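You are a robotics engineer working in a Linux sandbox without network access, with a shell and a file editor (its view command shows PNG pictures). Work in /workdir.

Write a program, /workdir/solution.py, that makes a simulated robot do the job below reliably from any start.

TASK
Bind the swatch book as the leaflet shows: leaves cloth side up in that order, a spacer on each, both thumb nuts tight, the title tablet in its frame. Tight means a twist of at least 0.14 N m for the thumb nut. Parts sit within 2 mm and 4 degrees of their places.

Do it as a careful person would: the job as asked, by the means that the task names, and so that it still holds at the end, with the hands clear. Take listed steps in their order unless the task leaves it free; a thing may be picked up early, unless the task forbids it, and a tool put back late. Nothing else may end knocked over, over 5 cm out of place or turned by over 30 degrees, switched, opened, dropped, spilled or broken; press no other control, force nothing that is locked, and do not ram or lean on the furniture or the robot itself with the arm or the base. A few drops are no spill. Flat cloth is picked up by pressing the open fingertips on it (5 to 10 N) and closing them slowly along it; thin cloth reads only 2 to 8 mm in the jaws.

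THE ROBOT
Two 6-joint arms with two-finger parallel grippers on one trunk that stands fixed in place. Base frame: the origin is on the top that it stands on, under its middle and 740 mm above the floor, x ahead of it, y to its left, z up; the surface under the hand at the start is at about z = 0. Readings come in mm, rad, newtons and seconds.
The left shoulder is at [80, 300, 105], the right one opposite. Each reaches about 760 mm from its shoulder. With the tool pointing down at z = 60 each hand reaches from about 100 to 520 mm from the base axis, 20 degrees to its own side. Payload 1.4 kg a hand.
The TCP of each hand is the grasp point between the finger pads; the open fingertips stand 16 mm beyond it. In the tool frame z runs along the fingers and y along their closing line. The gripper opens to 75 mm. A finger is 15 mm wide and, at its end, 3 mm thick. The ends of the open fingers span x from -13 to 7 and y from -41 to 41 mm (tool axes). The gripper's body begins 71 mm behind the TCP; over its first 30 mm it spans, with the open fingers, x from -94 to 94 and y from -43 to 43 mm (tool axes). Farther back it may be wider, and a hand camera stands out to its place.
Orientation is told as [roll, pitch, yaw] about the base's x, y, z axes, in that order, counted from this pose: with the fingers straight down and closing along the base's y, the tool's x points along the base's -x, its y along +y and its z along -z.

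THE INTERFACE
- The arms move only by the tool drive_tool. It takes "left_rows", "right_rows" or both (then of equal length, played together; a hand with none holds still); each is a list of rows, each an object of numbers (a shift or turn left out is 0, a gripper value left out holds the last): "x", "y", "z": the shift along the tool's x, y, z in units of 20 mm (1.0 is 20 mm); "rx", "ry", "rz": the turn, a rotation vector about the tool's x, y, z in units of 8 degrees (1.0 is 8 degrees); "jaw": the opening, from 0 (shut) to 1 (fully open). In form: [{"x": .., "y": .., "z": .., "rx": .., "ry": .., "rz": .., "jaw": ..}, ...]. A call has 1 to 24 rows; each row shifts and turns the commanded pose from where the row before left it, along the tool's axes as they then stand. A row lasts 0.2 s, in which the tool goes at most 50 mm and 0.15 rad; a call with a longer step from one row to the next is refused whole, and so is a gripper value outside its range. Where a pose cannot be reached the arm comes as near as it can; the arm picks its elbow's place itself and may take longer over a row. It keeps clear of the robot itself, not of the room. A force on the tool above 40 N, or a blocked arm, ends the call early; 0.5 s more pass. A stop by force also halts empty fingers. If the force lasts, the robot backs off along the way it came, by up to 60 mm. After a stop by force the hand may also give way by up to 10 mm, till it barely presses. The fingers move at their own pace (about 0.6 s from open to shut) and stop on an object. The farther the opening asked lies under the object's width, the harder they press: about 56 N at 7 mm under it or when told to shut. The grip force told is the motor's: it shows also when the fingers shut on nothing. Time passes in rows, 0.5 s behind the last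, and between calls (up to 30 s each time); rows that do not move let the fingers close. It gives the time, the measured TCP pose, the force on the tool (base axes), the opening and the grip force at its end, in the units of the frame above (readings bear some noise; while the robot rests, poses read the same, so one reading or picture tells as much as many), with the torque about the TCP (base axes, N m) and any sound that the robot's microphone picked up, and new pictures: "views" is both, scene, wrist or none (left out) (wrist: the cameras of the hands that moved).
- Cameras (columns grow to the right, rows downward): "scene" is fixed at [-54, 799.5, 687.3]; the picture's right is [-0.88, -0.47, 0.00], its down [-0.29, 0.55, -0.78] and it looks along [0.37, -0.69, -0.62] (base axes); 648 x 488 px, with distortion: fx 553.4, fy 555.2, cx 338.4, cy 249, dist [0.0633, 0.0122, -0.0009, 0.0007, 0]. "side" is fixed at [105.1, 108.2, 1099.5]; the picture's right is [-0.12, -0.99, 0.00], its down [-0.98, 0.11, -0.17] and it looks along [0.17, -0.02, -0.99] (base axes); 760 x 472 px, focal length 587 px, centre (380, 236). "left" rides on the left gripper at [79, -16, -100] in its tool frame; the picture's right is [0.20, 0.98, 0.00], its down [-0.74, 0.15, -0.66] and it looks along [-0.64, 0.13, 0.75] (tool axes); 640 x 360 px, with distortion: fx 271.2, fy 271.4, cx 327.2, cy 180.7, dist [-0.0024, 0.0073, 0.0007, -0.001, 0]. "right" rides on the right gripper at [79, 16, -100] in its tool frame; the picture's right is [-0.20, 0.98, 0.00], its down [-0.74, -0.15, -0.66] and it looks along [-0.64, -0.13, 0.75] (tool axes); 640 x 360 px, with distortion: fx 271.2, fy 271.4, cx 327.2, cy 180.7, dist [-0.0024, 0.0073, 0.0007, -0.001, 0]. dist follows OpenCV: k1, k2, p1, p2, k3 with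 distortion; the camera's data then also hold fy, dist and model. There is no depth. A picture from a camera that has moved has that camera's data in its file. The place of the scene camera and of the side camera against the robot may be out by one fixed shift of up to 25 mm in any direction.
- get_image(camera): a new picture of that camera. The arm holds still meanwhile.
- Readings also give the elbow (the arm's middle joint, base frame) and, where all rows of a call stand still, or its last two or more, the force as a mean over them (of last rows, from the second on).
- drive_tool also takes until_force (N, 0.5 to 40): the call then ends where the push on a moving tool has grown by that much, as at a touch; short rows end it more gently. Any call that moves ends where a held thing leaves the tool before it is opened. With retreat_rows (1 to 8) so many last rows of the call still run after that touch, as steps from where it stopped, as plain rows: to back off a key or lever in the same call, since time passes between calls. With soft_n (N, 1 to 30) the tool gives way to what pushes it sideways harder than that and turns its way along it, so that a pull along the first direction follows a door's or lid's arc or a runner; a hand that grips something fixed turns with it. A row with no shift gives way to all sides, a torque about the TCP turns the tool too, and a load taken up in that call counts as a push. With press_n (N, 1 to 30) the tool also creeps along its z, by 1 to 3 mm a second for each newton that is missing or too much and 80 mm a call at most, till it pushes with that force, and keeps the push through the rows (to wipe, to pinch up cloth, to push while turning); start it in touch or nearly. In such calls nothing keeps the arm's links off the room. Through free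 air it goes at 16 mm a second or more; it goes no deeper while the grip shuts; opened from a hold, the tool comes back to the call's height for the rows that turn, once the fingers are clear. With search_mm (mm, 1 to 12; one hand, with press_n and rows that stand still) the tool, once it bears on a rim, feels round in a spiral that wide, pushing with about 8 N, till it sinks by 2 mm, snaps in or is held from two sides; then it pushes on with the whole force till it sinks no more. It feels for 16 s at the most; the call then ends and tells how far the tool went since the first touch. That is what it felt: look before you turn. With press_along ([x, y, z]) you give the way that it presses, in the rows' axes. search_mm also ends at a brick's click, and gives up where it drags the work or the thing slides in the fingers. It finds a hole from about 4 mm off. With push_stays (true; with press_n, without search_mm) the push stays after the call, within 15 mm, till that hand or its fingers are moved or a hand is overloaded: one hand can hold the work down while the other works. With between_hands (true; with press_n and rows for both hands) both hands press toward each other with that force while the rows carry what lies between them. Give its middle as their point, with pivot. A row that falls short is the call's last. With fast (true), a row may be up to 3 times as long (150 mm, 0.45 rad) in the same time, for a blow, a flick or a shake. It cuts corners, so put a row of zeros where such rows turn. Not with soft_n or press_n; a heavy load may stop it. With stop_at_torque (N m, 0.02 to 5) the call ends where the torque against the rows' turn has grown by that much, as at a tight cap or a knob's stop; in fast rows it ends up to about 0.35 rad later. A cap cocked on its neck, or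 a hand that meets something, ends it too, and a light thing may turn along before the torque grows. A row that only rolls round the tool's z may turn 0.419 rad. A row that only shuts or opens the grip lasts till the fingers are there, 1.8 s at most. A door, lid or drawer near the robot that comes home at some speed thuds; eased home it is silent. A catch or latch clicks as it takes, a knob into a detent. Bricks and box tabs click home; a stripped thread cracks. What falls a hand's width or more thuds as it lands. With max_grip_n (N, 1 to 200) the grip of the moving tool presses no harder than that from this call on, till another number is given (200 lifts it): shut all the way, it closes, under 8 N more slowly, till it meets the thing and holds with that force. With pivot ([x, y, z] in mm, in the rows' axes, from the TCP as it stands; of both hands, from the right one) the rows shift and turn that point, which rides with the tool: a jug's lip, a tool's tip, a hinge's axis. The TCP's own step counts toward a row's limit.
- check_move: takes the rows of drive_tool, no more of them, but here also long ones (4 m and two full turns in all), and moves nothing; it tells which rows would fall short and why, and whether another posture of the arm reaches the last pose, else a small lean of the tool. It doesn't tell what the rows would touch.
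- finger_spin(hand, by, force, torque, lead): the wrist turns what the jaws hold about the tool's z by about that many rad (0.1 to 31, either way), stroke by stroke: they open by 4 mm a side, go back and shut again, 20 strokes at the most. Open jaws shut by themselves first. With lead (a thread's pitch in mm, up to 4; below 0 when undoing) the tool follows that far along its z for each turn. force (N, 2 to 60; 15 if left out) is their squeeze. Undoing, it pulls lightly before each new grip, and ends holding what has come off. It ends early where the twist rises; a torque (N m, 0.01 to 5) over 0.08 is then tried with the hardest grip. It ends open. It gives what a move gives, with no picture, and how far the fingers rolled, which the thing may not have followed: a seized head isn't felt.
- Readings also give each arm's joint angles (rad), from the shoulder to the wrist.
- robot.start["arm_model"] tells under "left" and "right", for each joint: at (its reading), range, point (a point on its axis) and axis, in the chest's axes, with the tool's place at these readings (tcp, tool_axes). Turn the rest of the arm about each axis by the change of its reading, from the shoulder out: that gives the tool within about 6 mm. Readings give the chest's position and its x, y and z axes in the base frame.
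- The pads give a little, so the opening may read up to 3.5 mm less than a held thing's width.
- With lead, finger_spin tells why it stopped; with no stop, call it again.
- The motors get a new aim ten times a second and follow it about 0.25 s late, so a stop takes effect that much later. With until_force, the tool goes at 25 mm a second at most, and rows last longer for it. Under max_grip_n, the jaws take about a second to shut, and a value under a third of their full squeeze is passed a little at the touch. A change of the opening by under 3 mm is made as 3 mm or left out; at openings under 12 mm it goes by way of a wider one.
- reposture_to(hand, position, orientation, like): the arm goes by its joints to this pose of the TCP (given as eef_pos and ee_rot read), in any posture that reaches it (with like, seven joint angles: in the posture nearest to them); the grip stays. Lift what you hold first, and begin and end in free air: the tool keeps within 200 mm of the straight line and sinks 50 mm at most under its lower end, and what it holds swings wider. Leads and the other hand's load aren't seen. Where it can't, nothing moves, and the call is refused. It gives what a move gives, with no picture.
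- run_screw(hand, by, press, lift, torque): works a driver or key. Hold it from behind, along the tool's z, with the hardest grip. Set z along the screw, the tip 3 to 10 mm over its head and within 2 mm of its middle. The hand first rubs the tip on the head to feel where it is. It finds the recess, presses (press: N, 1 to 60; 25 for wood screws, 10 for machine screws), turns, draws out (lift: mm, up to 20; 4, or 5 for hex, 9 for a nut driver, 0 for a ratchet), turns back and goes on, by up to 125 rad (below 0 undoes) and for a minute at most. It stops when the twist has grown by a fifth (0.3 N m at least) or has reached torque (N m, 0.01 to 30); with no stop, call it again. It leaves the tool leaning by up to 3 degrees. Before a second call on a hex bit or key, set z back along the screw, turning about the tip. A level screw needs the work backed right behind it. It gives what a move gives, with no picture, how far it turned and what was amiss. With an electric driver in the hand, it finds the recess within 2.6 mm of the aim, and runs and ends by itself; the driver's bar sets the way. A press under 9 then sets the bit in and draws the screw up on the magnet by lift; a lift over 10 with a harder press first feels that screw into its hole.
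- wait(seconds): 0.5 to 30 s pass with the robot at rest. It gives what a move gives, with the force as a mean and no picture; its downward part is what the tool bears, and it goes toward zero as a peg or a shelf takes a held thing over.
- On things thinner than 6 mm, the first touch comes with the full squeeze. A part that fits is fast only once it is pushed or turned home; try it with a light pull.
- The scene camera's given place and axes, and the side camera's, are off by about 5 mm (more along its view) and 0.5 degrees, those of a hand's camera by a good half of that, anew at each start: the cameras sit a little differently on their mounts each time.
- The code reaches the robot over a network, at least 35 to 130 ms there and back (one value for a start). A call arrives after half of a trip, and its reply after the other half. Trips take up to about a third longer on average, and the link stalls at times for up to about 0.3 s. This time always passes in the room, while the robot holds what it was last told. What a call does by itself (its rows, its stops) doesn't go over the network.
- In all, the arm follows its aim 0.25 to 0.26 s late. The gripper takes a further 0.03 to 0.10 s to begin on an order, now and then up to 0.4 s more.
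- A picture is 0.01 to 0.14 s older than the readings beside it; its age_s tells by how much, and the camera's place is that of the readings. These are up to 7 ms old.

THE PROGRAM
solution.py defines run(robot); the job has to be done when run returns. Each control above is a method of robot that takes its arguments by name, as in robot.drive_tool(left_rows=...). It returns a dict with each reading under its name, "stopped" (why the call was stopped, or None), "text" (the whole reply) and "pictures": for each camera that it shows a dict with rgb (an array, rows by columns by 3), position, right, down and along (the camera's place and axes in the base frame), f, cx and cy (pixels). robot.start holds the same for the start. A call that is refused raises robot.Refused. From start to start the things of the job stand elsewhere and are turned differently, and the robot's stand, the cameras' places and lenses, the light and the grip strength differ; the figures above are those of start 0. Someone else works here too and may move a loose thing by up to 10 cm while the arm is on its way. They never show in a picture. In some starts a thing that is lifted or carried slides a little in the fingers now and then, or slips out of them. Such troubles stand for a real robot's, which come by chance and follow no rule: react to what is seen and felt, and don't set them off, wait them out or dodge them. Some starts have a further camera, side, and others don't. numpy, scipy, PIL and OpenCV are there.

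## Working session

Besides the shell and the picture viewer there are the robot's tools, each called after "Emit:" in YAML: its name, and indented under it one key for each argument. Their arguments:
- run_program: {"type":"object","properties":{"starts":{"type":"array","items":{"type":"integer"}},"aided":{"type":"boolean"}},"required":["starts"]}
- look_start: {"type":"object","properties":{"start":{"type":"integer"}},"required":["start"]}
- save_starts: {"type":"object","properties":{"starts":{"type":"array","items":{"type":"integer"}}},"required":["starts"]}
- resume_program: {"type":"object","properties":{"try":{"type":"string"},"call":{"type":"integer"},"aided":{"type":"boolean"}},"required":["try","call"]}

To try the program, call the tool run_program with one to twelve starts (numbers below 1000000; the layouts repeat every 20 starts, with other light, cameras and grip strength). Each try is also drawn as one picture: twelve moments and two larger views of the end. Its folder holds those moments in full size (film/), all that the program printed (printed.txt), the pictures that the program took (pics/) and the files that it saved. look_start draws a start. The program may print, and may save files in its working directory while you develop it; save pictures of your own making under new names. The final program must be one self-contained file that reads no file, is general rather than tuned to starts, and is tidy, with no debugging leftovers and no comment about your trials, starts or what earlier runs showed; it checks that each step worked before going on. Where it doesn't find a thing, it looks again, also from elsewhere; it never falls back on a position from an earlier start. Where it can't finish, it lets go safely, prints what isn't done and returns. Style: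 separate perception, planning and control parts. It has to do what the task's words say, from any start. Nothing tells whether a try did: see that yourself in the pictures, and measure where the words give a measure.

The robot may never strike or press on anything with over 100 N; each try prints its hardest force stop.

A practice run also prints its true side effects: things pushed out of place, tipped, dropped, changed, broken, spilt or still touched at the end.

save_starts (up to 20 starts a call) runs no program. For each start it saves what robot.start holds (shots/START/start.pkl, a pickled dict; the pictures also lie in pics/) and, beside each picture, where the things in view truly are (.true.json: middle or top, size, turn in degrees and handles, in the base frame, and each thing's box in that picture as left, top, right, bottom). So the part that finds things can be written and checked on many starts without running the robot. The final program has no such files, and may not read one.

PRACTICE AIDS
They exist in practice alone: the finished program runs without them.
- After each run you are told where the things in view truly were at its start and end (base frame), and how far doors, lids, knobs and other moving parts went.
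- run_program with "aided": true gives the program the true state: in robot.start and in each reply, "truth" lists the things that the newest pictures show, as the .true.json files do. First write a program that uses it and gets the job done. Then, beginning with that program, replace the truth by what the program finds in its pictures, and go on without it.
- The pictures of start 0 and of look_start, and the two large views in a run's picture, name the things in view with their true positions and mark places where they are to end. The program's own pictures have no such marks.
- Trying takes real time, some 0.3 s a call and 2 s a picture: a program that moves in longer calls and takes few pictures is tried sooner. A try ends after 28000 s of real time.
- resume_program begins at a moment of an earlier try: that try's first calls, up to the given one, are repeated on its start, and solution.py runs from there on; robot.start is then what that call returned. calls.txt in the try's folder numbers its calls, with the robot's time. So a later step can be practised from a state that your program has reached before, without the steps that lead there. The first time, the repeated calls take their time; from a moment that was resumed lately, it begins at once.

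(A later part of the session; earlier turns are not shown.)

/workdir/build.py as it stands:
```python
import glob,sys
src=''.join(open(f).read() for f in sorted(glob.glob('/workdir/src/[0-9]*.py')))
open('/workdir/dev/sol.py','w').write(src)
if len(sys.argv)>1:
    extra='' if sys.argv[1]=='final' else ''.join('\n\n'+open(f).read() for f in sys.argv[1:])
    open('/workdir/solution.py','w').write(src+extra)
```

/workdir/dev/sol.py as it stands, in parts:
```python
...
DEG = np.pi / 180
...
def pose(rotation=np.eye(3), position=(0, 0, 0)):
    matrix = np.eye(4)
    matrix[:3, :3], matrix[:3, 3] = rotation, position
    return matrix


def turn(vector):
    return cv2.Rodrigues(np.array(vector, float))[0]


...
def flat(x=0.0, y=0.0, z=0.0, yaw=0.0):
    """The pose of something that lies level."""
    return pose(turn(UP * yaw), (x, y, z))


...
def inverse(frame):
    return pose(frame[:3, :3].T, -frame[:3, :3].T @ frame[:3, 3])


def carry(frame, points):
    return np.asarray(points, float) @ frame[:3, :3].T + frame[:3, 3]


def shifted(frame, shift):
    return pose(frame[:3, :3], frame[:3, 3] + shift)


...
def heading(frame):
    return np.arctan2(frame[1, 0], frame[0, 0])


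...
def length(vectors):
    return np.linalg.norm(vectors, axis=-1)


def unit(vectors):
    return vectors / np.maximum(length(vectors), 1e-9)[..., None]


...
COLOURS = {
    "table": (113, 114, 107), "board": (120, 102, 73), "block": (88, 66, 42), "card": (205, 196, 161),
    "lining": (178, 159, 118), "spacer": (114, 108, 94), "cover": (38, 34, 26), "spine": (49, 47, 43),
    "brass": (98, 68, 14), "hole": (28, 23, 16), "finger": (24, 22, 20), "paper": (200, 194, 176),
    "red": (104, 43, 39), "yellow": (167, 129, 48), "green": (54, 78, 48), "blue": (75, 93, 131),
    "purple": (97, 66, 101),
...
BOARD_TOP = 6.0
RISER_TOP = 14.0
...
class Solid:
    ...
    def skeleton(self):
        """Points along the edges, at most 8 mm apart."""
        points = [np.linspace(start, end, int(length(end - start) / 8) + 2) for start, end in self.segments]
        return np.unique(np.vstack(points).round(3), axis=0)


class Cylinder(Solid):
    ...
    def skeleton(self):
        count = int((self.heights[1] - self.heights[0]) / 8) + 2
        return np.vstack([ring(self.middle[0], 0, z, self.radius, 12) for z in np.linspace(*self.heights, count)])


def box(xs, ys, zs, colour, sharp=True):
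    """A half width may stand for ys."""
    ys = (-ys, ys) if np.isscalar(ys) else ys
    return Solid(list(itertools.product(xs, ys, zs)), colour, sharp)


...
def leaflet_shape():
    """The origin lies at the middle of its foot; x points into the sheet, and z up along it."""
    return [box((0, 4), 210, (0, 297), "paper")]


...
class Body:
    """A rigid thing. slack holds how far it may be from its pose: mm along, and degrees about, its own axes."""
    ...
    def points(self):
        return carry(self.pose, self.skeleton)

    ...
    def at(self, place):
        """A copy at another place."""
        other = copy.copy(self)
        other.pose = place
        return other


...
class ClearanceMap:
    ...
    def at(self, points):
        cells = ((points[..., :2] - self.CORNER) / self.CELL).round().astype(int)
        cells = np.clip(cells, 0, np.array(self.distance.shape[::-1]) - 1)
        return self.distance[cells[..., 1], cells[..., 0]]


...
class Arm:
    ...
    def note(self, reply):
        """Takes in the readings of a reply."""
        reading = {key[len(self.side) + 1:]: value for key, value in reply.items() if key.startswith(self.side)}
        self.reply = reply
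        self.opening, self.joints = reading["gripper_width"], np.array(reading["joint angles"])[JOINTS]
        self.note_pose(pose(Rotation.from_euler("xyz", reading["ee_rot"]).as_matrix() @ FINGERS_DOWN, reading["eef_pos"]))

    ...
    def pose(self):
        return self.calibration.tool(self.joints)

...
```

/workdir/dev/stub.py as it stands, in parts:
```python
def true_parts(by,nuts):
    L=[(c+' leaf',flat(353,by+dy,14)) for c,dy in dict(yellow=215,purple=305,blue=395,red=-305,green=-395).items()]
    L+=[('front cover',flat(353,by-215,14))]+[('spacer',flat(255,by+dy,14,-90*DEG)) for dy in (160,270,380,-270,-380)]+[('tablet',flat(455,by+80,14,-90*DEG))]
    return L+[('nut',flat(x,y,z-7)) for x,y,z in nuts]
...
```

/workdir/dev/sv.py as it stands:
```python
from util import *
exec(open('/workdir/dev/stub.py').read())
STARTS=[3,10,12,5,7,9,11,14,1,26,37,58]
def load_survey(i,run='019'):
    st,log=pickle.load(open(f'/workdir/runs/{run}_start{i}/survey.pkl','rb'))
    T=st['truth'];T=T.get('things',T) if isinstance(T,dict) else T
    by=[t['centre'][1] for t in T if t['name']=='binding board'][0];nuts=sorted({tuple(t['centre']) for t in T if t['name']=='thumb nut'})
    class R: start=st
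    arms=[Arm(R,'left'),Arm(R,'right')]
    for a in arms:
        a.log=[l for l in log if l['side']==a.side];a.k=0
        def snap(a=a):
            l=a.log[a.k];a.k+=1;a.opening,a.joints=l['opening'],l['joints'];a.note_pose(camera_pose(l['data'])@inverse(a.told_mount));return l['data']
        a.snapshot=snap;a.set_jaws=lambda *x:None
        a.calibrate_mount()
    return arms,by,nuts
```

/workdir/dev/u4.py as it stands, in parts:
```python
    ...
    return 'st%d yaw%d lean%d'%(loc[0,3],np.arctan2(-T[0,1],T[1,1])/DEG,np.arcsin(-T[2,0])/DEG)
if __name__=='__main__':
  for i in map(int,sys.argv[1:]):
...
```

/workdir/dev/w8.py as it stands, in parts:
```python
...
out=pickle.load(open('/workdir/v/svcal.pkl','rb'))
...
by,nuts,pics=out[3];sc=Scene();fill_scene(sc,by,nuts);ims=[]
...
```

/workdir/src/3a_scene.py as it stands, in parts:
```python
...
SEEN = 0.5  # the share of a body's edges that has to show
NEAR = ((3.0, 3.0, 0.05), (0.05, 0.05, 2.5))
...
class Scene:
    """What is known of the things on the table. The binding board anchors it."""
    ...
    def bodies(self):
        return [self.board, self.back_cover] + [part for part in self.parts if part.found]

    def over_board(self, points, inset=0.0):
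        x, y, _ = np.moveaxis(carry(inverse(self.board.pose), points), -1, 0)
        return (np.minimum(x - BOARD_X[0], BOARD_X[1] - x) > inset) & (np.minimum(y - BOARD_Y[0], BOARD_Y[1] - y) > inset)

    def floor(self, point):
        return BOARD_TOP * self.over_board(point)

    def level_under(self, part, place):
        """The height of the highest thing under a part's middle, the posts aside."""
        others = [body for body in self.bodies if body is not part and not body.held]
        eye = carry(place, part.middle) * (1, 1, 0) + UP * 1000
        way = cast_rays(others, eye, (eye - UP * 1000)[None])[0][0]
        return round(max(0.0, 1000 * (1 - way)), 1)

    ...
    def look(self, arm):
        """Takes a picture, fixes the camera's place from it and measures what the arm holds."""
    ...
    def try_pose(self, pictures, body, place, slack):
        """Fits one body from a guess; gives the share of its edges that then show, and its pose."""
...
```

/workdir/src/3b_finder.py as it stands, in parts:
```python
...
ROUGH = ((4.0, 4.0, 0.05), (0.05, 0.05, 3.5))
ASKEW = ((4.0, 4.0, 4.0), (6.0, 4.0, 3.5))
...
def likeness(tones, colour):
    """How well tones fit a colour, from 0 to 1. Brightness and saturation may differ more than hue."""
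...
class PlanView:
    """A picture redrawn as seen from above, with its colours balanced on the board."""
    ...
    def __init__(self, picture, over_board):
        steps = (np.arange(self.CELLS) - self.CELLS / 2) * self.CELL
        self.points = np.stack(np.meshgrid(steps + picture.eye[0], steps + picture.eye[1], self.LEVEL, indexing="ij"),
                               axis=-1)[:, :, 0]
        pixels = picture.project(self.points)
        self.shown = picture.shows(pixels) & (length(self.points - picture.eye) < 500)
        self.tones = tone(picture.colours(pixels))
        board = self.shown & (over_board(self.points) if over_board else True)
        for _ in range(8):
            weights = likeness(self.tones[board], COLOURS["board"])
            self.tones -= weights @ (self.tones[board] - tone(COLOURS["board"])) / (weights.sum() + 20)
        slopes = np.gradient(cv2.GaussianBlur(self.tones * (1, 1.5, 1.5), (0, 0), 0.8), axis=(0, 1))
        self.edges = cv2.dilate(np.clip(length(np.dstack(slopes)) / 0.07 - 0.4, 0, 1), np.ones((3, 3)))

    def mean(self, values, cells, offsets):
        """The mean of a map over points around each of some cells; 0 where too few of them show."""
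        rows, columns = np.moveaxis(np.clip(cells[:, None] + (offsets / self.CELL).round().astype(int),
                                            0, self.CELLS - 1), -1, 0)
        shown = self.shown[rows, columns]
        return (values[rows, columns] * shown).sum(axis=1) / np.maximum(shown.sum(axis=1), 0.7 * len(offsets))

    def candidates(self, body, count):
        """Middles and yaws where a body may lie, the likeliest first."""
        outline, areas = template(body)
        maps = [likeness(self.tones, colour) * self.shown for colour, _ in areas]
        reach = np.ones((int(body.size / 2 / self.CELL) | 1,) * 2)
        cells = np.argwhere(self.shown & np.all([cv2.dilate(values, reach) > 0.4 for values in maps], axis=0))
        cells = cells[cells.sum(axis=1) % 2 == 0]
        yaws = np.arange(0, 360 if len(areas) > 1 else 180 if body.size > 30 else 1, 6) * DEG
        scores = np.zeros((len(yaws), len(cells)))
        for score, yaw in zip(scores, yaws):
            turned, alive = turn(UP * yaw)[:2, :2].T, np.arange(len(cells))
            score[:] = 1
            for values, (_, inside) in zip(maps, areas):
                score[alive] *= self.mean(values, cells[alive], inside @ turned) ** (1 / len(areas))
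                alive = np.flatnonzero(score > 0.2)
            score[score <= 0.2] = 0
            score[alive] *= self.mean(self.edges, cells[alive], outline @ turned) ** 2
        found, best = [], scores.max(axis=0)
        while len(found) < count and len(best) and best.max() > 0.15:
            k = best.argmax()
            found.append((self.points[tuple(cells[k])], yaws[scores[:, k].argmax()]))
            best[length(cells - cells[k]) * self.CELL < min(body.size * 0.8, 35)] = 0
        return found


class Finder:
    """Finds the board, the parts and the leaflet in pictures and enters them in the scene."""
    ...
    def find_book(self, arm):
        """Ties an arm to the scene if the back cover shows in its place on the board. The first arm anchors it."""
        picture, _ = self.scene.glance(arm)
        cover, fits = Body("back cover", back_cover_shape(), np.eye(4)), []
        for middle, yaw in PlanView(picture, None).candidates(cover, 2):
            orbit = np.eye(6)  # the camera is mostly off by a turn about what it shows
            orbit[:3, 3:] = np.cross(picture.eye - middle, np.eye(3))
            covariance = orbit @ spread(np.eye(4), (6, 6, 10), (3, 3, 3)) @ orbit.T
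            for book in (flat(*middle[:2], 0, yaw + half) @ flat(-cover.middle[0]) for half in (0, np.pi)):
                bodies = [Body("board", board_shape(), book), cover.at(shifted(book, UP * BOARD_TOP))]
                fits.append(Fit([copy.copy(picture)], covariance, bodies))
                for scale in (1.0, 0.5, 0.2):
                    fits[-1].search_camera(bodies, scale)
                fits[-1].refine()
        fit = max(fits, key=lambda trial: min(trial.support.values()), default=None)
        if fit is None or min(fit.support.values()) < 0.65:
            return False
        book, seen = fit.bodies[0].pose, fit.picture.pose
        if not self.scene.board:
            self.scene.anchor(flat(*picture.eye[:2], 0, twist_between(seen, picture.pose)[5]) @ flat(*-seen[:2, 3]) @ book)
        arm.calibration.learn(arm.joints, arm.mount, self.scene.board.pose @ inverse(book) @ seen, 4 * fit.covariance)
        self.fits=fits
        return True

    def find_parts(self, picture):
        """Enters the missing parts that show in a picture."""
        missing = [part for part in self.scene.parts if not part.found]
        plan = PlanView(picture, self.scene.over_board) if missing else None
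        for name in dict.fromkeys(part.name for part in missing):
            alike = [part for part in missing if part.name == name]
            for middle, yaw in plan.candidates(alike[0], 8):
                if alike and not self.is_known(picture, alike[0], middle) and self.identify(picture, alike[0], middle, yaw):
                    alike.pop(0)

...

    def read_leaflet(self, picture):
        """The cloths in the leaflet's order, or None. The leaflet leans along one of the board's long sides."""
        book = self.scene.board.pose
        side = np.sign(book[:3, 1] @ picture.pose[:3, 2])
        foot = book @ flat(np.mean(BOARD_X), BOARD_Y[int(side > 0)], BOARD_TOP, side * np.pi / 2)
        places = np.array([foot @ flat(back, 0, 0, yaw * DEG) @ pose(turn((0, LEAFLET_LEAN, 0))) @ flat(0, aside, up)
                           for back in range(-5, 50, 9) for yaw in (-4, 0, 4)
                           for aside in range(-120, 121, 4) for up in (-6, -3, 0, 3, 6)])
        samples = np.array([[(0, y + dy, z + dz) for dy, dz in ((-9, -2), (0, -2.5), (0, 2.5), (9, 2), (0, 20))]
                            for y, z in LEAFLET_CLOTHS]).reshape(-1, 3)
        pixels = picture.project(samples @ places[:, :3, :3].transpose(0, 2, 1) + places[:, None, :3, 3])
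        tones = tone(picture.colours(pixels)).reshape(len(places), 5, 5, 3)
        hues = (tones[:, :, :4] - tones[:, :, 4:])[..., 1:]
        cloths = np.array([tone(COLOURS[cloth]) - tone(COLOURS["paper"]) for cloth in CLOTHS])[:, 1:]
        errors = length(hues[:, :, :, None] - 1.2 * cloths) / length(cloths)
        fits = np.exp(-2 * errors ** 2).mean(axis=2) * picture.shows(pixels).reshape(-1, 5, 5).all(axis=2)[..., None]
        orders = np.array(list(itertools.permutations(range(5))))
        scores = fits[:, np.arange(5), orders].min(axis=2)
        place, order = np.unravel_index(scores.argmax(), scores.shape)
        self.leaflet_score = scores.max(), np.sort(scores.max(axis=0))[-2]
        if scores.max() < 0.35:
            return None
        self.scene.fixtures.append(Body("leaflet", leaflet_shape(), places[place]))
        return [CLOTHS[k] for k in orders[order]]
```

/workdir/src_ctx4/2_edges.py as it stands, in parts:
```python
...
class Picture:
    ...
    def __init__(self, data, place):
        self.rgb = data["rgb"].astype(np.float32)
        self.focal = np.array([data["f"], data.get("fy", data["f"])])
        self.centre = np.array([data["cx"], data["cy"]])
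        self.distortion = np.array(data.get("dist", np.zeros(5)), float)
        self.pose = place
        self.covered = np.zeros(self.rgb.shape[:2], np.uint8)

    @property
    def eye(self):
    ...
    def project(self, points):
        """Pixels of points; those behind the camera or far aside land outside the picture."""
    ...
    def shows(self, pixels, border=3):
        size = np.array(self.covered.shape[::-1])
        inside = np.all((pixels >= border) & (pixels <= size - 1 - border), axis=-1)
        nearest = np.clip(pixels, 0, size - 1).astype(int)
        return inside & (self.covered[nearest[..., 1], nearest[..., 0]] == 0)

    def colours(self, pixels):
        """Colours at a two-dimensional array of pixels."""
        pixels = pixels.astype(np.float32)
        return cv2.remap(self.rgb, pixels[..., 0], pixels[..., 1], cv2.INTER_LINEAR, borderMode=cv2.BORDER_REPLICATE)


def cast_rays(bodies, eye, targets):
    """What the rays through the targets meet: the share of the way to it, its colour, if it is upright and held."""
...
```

View /workdir/v/a.png

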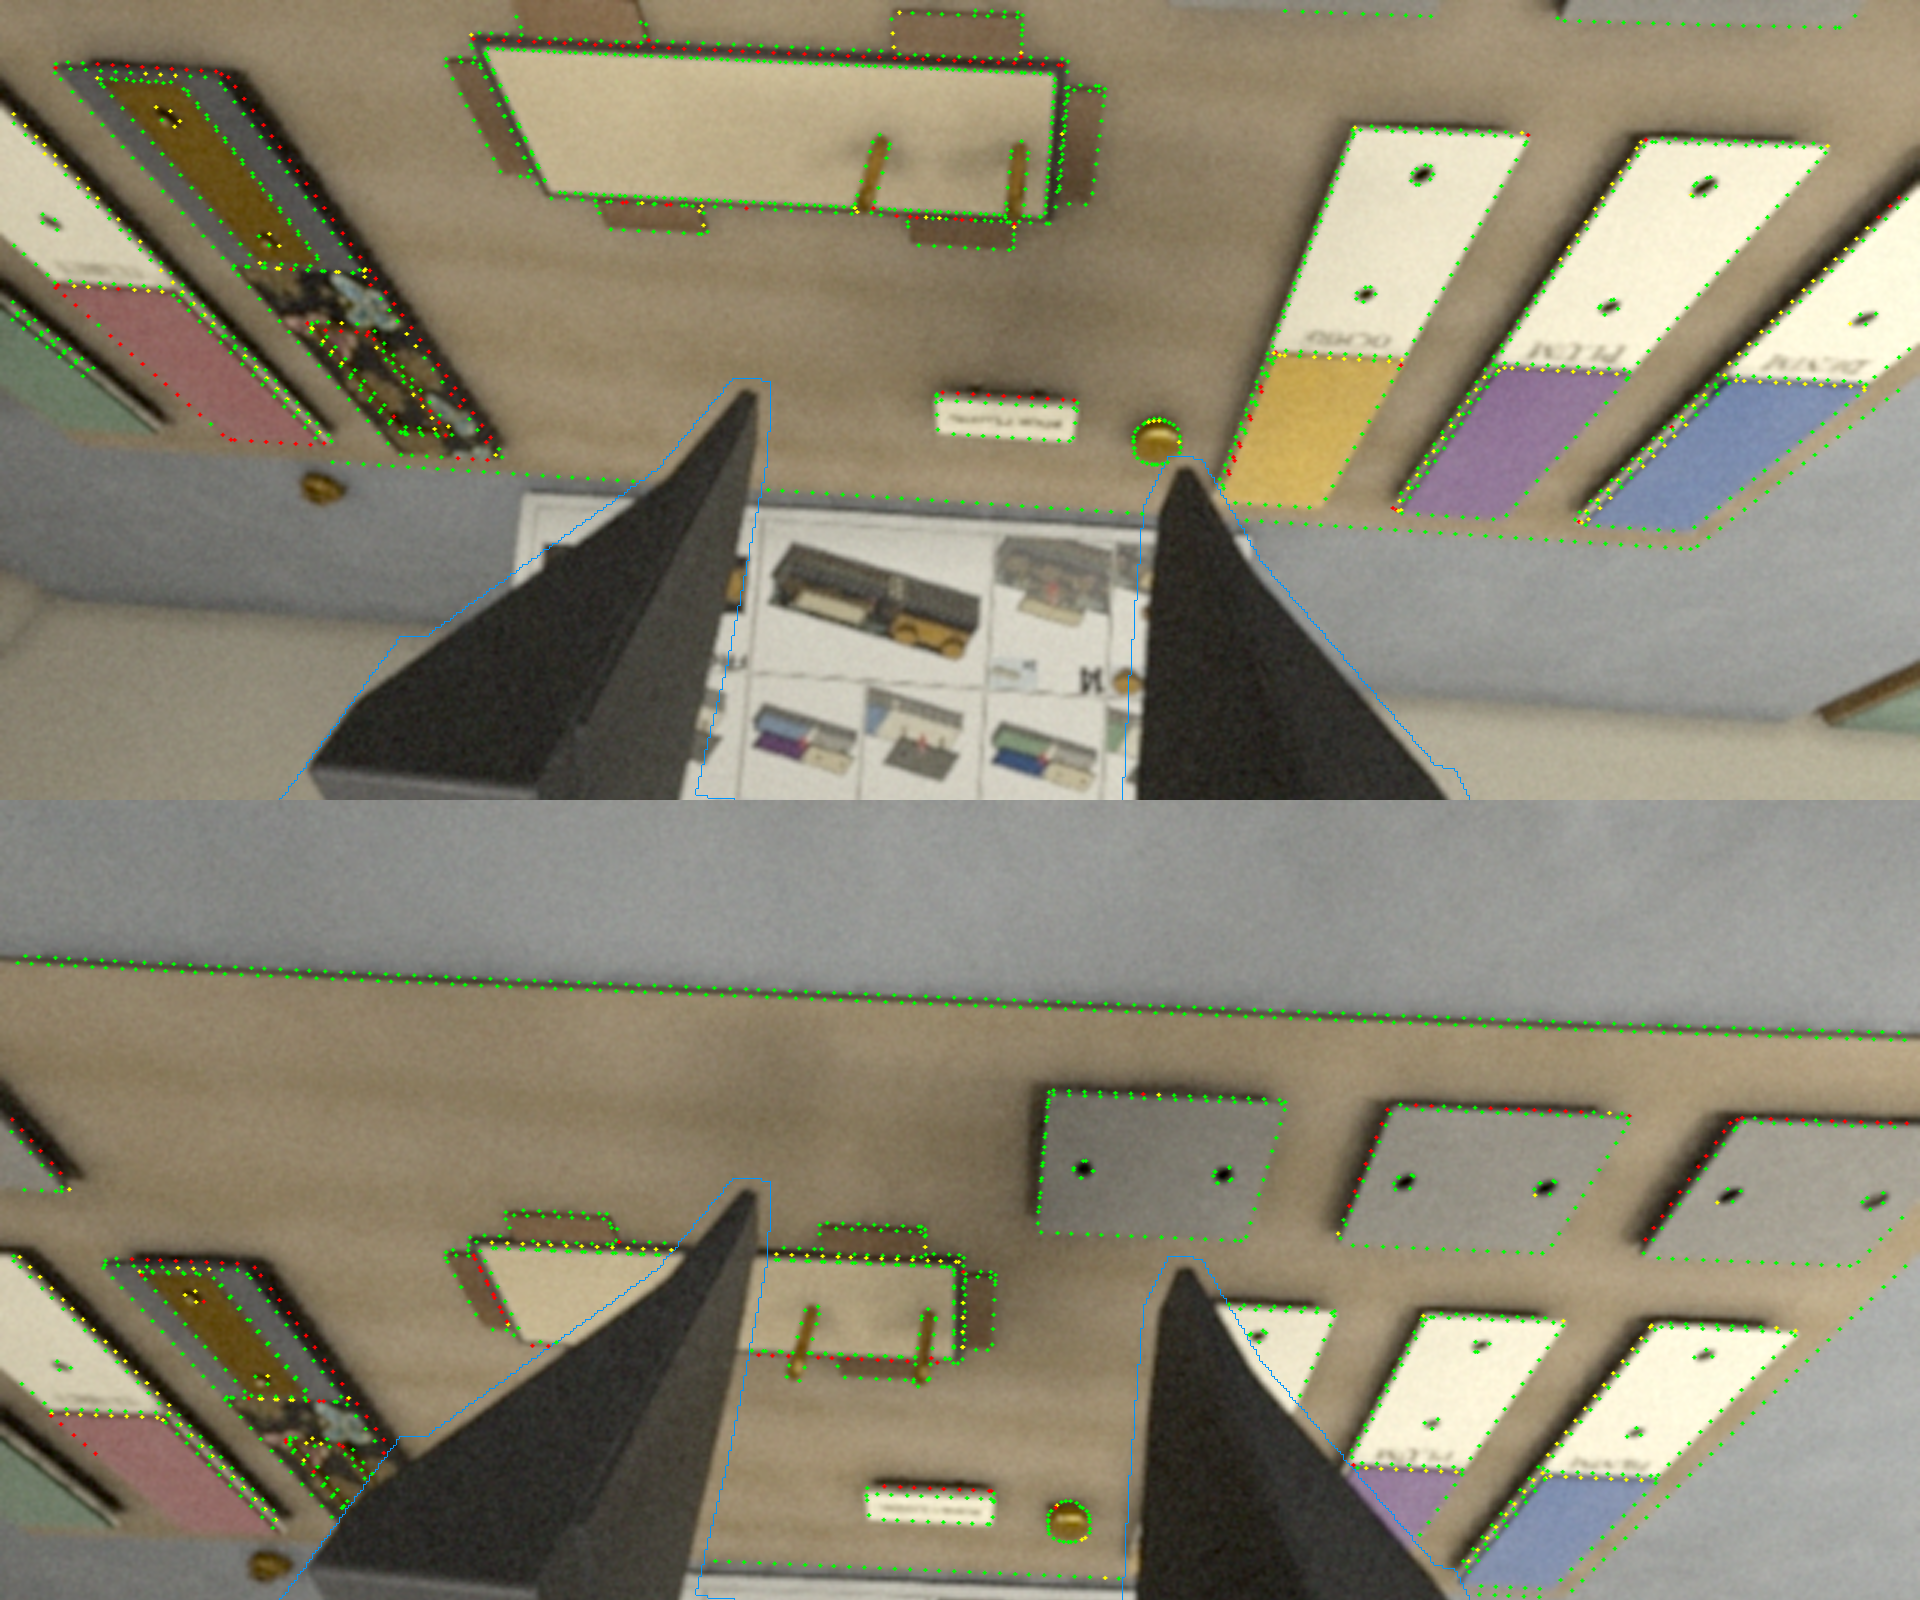

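```bash
cd /workdir && python - <<'E'
p='src/3b_finder.py';s=open(p).read()
a=s.index('    def find_parts');b=s.index('    def read_leaflet')
s=s[:a]+'''    def find_parts(self, pictures):
        """Enters the missing parts that show in at least two of the pictures."""
        missing = [part for part in self.scene.parts if not part.found]
        for picture in pictures if missing else ():
            picture.plan = picture.plan or PlanView(picture, self.scene.over_board)
        for name in dict.fromkeys(part.name for part in missing):
            alike = [part for part in missing if part.name == name]
            candidates = [(self.covers(picture, middle), -score, picture, middle, yaw) for picture in pictures
                          for score, middle, yaw in picture.plan.candidates(alike[0], 5)]
            for overlaps, _, picture, middle, yaw in sorted(candidates, key=lambda entry: entry[:2])[:12 * len(alike)]:
                if alike and not self.is_known(picture, alike[0], middle):
                    place = self.locate(pictures, picture, alike[0], middle, yaw, 0.75 if overlaps else SEEN)
                    if place is not None:
                        self.scene.enter(alike.pop(0), place)

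    def covers(self, picture, point):
        """Whether a known thing, the board aside, shows at a point."""
        things = self.scene.bodies[1:] + [body for body in self.scene.fixtures if body.name == "leaflet"]
        return bool(np.isfinite(cast_rays(things, picture.eye, point[None])[0][0]))

    def is_known(self, picture, part, point):
        """Whether a point lies in line with a found part of the same name."""
        sight = unit(point - picture.eye)
        return any(length(np.cross(other.centre - picture.eye, sight)) < 0.6 * part.width
                   for other in self.scene.parts if other.found and other.name == part.name)

    def locate(self, pictures, first, part, point, yaw, needed):
        """The pose of a part that seems to show at a point in one picture, if the others bear it out; or None."""
        def slid(place, eye, level):
            sight = carry(place, part.middle) - eye
            return shifted(place, sight * (level - place[2, 3]) / sight[2])

        face = part.middle * (1, 1, 1.5)
        guess = flat(*point, yaw) @ flat(*-face)
        guess = slid(guess, first.eye, max(self.scene.level_under(part, guess), self.scene.floor(point) + 3))
        support, guess = self.scene.try_pose([first], part, guess, ROUGH)
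        if support < needed - 0.15:
            return None
        views = [picture for picture in pictures if picture.shows_well(part.at(guess))]
        sightings = [(picture, *self.scene.try_pose([picture], part, guess, ROUGH)) for picture in views]
        sightings = [sighting for sighting in sightings if sighting[1] > needed - 0.1]
        self.note=[round(s[1],2) for s in sightings],len(views)
        if len(sightings) < max(2, len(views) / 2):
            return None
        levels = {self.scene.level_under(part, guess), self.scene.floor(point)}
        if part.kind != "nut" and self.scene.over_board(point):
            levels.add(RISER_TOP)
        trials = [np.array([slid(place, picture.eye, level) for picture, _, place in sightings]) for level in levels]
        self.note+=([(l,round(length(t[:, :2, 3].std(axis=0)),1)) for l,t in zip(levels,trials)],)
        places = min(trials, key=lambda trial: length(trial[:, :2, 3].std(axis=0)))
        if length(places[:, :2, 3].std(axis=0)) > 3:
            return None
        place = flat(*places[:, :3, 3].mean(axis=0), heading(places.mean(axis=0)))
        if part.kind == "nut":
            return place
        views = [picture for picture, _, _ in sightings]
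        level, askew = (self.scene.try_pose(views, part, place, slack) for slack in (NEAR, ASKEW))
        self.note+=(round(level[0],2),round(askew[0],2))
        return askew[1] if askew[0] > level[0] + 0.15 else level[1]

'''+s[b:]
s=s.replace('''        maps = [likeness(self.tones, colour) * self.shown for colour, _ in areas]
''','''        maps = [likeness(self.tones, colour) ** 2 / self.best_likeness * self.shown for colour, _ in areas]
''')
s=s.replace('''        slopes = np.gradient(''','''        self.best_likeness = np.max([likeness(self.tones, colour) for colour in COLOURS.values()], axis=0) + 0.02
        slopes = np.gradient(''')
s=s.replace('found.append((self.points','found.append((best[k], self.points').replace('"""Middles and yaws where a body may lie, the likeliest first."""','"""Scores, middles and yaws of places where a body may lie."""').replace('for middle, yaw in PlanView(picture, None)','for _, middle, yaw in PlanView(picture, None)')
open(p,'w').write(s)
p='src/2_edges.py';s=open(p).read()
s=s.replace('''        self.covered = np.zeros(self.rgb.shape[:2], np.uint8)
''','''        self.covered = np.zeros(self.rgb.shape[:2], np.uint8)
        self.plan = None
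''')
s=s.replace('''    def colours(self, pixels):''','''    def shows_well(self, body):
        return length(body.centre - self.eye) < 480 and self.shows(self.project(body.points())).mean() > 0.6

    def colours(self, pixels):''')
open(p,'w').write(s)
p='src/3a_scene.py';s=open(p).read()
s=s.replace('''    def over_board(self''','''    def enter(self, part, place):
        """Notes where a part lies, and the riser under it if it lies on one."""
        part.pose, part.found = place, True
        if abs(place[2, 3] - RISER_TOP) < 1 and self.level_under(part, place) == BOARD_TOP:
            low, high = part.skeleton.min(axis=0), part.skeleton.max(axis=0)
            riser = box((low[0] + 4, high[0] - 4), min(high[1] - 7, 10), (BOARD_TOP - RISER_TOP, -0.5), "block")
            self.fixtures.append(Body("riser", [riser], place))

    def over_board(self''',1)
open(p,'w').write(s)
E
python build.py; cd dev; cat > w7.py <<'E'
from sv import *
def job(i):
    arms,by,nuts=load_survey(i);sc=Scene();F=Finder(sc);out=[];TP=true_parts(by,nuts);t=time.time()
    ident=F.locate
    def identify(pics,pic,part,point,yaw,needed):
        F.note='';r=ident(pics,pic,part,point,yaw,needed);W=flat(330,by+57,0,-90*DEG)@inverse(sc.board.pose)
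        if r is not None:
            c=carry(W@r,part.middle);d=min((c-carry(pl,part.middle) for n,pl in TP if n==part.name),key=length)
            out.append('%s:%.1f%s'%(part.name[:3],length(d),'' if length(d)<3 and not V else ' ERR%s@%s %s\n'%(d.round(),c.round(),F.note)))
        else: out.append('(%s %s %s)'%(part.name[:3],F.note,carry(W,point)[:2].round().astype(int)) if F.note and F.note[0] else '.')
        return r
    F.locate=identify;pics=[]
    for a in arms:
        ok=F.find_book(a);a.k-=1
        for k in range(9):
            if k not in VIEWS: a.k+=1;continue
            p=sc.look(a);f=p.fit;n=sum(f.count.values());pics.append(p)
            if V: out.append('|%d %d/%.2f'%(k,n,sum(f.count[b]*f.support[b] for b in f.count)/max(n,1)))
    W=sc.board.pose@inverse(flat(330,by+57,0,-90*DEG));sc.fixtures.append(Body('leaflet',leaflet_shape(),W@flat(550,by,6)@pose(turn((0,30*DEG,0)))))
    F.find_parts(pics)
    return ('%d t%.0f missing %s '%(i,time.time()-t,[p.name for p in sc.parts if not p.found])+' '.join(out)).replace('np.float64','')
VIEWS=eval(os.environ.get('VIEWS','(0,1,2,3,4)'));V=os.environ.get('V')
if __name__=='__main__':
    from multiprocessing import Pool
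    for r in Pool(2).imap(job,[int(x) for x in sys.argv[1:]] or STARTS): print(r)
E
export OMP_NUM_THREADS=1 OPENBLAS_NUM_THREADS=1; python w7.py
```

```text
3 t17 missing ['nut'] red:0.5 yel:0.6 gre:0.6 blu:0.7 pur:0.6 fro:0.6 spa:0.2 spa:0.6 (spa ([(0.77)], 2) [259 420]) spa:0.3 spa:0.5 spa:0.9 tab:0.2 nut:1.6 (nut ([(0.89)], 1) [ 556 -284]) . . (nut ([(0.41)], 1) [235 703]) (nut ([(0.76)], 6) [ 366 -171]) . (nut ([(0.68)], 6) [ 383 -170]) (nut ([(0.92)], 6) [ 380 -170]) . . . . (nut ([(1.0)], 6) [ 384 -174]) . . . . .
10 t16 missing ['nut'] red:0.5 yel:1.1 gre:0.5 blu:0.9 pur:1.1 fro:0.8 spa:0.6 spa:0.7 spa:0.6 spa:0.6 spa:0.3 tab:1.1 nut:1.1 (nut ([(0.95)], 1) [ 195 -132]) (nut ([(0.43)], 2) [355 703]) (nut ([(0.45)], 2) [290 704]) . (nut ([(0.88)], 6) [ 382 -175]) (nut ([(0.92), (0.8)], 7) [ 380 -170]) (nut ([(0.83)], 5) [ 332 -176]) . . . . . . . . . . . .
12 t16 missing [] red:1.4 yel:0.5 gre:1.7 blu:0.6 pur:0.6 fro:0.3 spa:0.2 spa:0.2 spa:3.1 ERR[-1.  0.  3.]@[ 254. -230.   18.] ([(0.79), (0.74)], 2, [((6.0), (5.3)), (14.0, (1.5))], (0.71), (0.88))
 spa:0.3 spa:3.0 ERR[-1.  1.  3.]@[ 254. -339.   18.] ([(0.85), (0.8)], 2, [((6.0), (5.2)), (14.0, (1.4))], (0.76), (0.94))
 tab:0.2 nut:1.3 (nut ([(0.53)], 1) [194 128]) (nut ([(0.47)], 2) [336 705]) (nut ([(0.41)], 1) [422 706]) . nut:601.2 ERR[164. 578.  -4.]@[357. 704.   7.] ([(0.47), (0.47)], 2, [(0.0, (0.8))])

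5 t18 missing ['nut'] red:0.5 yel:0.2 gre:0.7 blu:0.5 pur:0.1 fro:0.9 spa:0.5 spa:0.5 (spa ([(0.85)], 1) [257 471]) spa:0.8 spa:0.6 . . . . . . spa:45.3 ERR[-0. 45. -0.]@[255. 295.  16.] ([(0.41), (0.41)], 2, [((6.0), (2.9)), (14.0, (1.1))], (0.32), (0.36))
 (tab ([(0.67), (0.64), (0.84), (0.82), (0.64)], 5, [((6.0), (5.2)), (14.0, (3.2))]) [462 167]) (tab ([(0.68), (0.7), (0.84), (0.81), (0.66)], 5, [((6.0), (5.1)), (14.0, (3.2))]) [466 168]) (tab ([(0.69), (0.64), (0.85), (0.82), (0.68)], 5, [((6.0), (5.2)), (14.0, (3.1))]) [453 169]) tab:0.1 nut:1.3 (nut ([(0.81)], 1) [212 135]) . (nut ([(0.7), (0.8), (0.88)], 5, [((18.9), (3.1)), ((6.0), (4.7))]) [ 332 -122]) . . . . . (nut ([(0.71)], 4) [ 331 -126]) . . . . . . . . (nut ([(1.0)], 1) [691 231]) . . .
7 t16 missing ['tablet'] red:0.7 yel:0.5 gre:0.5 blu:0.5 pur:0.8 fro:0.6 spa:0.4 spa:0.8 spa:0.5 spa:0.9 spa:0.2 (tab ([(0.73), (0.6), (0.83), (0.59), (0.64)], 5, [((6.0), (5.8)), (14.0, (3.6))]) [464 124]) (tab ([(0.74), (0.68), (0.78), (0.61), (0.64)], 5, [((6.0), (5.6)), (14.0, (3.3))]) [460 117]) (tab ([(0.77), (0.6), (0.83), (0.61), (0.6)], 5, [((6.0), (5.7)), (14.0, (3.4))]) [465 121]) (tab ([(0.78), (0.6), (0.8), (0.65), (0.64)], 5, [((6.0), (5.6)), (14.0, (3.3))]) [458 122]) (tab ([(0.78), (0.6), (0.82), (0.59), (0.64)], 5, [((6.0), (5.6)), (14.0, (3.3))]) [454 121]) (tab ([(0.74), (0.68), (0.8), (0.68), (0.64)], 5, [((6.0), (5.6)), (14.0, (3.3))]) [460 118]) . . . (tab ([(0.68)], 5) [378 242]) . . nut:1.0 nut:0.8
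9 t16 missing [] red:0.5 yel:0.2 gre:0.3 blu:0.2 pur:0.5 fro:0.9 spa:0.3 spa:0.6 spa:0.3 spa:0.3 spa:0.5 (tab ([(0.85), (0.96), (0.94), (0.89), (0.64)], 5, [((6.0), (5.8)), (14.0, (3.7))]) [463 121]) (tab ([(0.81), (0.84), (0.97), (0.95), (0.56)], 5, [((6.0), (5.8)), (14.0, (3.7))]) [459 116]) (tab ([(0.85), (0.92), (0.97), (0.92), (0.6)], 5, [((6.0), (5.8)), (14.0, (3.7))]) [462 118]) (tab ([(0.89), (0.96), (0.97), (0.9), (0.56)], 5, [((6.0), (5.8)), (14.0, (3.6))]) [452 117]) (tab ([(0.81), (0.84), (1.0), (0.92), (0.68)], 5, [((6.0), (5.8)), (14.0, (3.7))]) [460 120]) tab:259.7 ERR[-97. 241.   2.]@[358. 361.  19.] ([(0.72), (1.0)], 4, [((16.5), (0.1)), ((6.0), (2.3)), (14.0, (0.6))], (1.0), (1.0))
 nut:0.8 nut:0.6
11 t16 missing ['spacer', 'tablet'] red:0.5 yel:3.4 ERR[ 2. -0. -3.]@[412. 205.  14.] ([(0.59), (0.66), (0.74), (0.89), (0.88)], 5, [((6.0), (2.8)), (14.0, (3.0))], (0.38), (0.53))
 gre:1.7 blu:0.3 pur:0.7 fro:1.1 spa:0.6 spa:0.3 spa:0.3 spa:0.5 (spa ([(0.76)], 1) [257 149]) (spa ([(0.7)], 1) [256 159]) . (spa ([(0.7)], 1) [255 141]) . (spa ([(0.48)], 1) [549 258]) (spa ([(0.47)], 2) [253 404]) . (spa ([(0.52)], 2) [253 202]) . . . . . . . . . . . . . . . . . . . . . . . . . . . . . . . (tab ([(0.58), (0.59), (0.81), (0.56), (0.52)], 5, [((6.0), (5.0)), (14.0, (3.8))]) [463  66]) (tab ([(0.61), (0.59), (0.78), (0.58), (0.52)], 5, [((6.0), (5.5)), (14.0, (3.6))]) [461  70]) (tab ([(0.65), (0.71), (0.76), (0.5), (0.56)], 5, [((6.0), (5.0)), (14.0, (3.6))]) [456  64]) (tab ([(0.65), (0.66), (0.74), (0.46), (0.56)], 5, [((6.0), (5.0)), (14.0, (3.5))]) [461  62]) . . . . . . . . nut:1.1 nut:1.4
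14 t16 missing [] red:0.8 yel:0.7 gre:0.3 blu:0.3 pur:0.6 fro:0.8 spa:1.7 spa:0.2 spa:0.2 spa:0.1 spa:8.7 ERR[ 3. -2. -8.]@[258. 148.   8.] ([(0.89), (0.8)], 2, [((6.0), (1.4)), (14.0, (2.1))], (0.56), (0.6))
 (tab ([(0.6), (0.57), (0.52), (0.68)], 5, [((6.0), (5.6)), (14.0, (3.6))]) [463  72]) (tab ([(0.56), (0.58), (0.56), (0.64)], 4, [((6.0), (6.0)), (14.0, (3.3))]) [458  62]) tab:0.3 nut:0.9 (nut ([(0.83), (0.95), (0.81), (0.95), (0.94)], 5, [((6.0), (3.1))]) [321 132]) nut:1.0
1 t16 missing ['spacer'] red:1.3 yel:0.4 gre:3.5 ERR[-2.  2.  2.]@[ 408. -403.   19.] ([(0.8), (0.89), (0.96), (0.82), (0.75)], 5, [((6.0), (5.5)), (14.0, (1.6))], (0.62), (0.85))
 blu:0.2 pur:0.6 fro:0.8 spa:0.6 spa:0.2 spa:1.5 spa:1.2 (spa ([(0.99)], 1) [256 152]) (spa ([(0.46)], 2) [245 137]) . . . . . . . . . . . . . . . . . . . . . . . . . . . . . . . . . (spa ([(0.75)], 2) [375 301]) tab:0.2 nut:1.3 nut:1.0
26 t16 missing [] red:0.6 yel:0.3 gre:0.8 blu:0.5 pur:0.5 fro:0.6 spa:0.3 spa:0.3 spa:0.3 spa:0.8 spa:0.5 tab:0.4 nut:1.3 nut:1.0
37 t16 missing [] red:0.3 yel:0.4 gre:0.7 blu:0.6 pur:0.6 fro:0.5 spa:0.3 spa:0.3 spa:0.2 spa:2.1 spa:1.0 tab:0.2 nut:0.8 nut:0.9
58 t15 missing [] red:0.6 yel:0.7 gre:0.7 blu:1.0 pur:0.7 fro:0.8 spa:0.2 spa:2.0 spa:0.2 (spa ([(0.74)], 2) [259 421]) spa:0.6 spa:0.5 tab:0.7 nut:1.3 nut:1.4
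```

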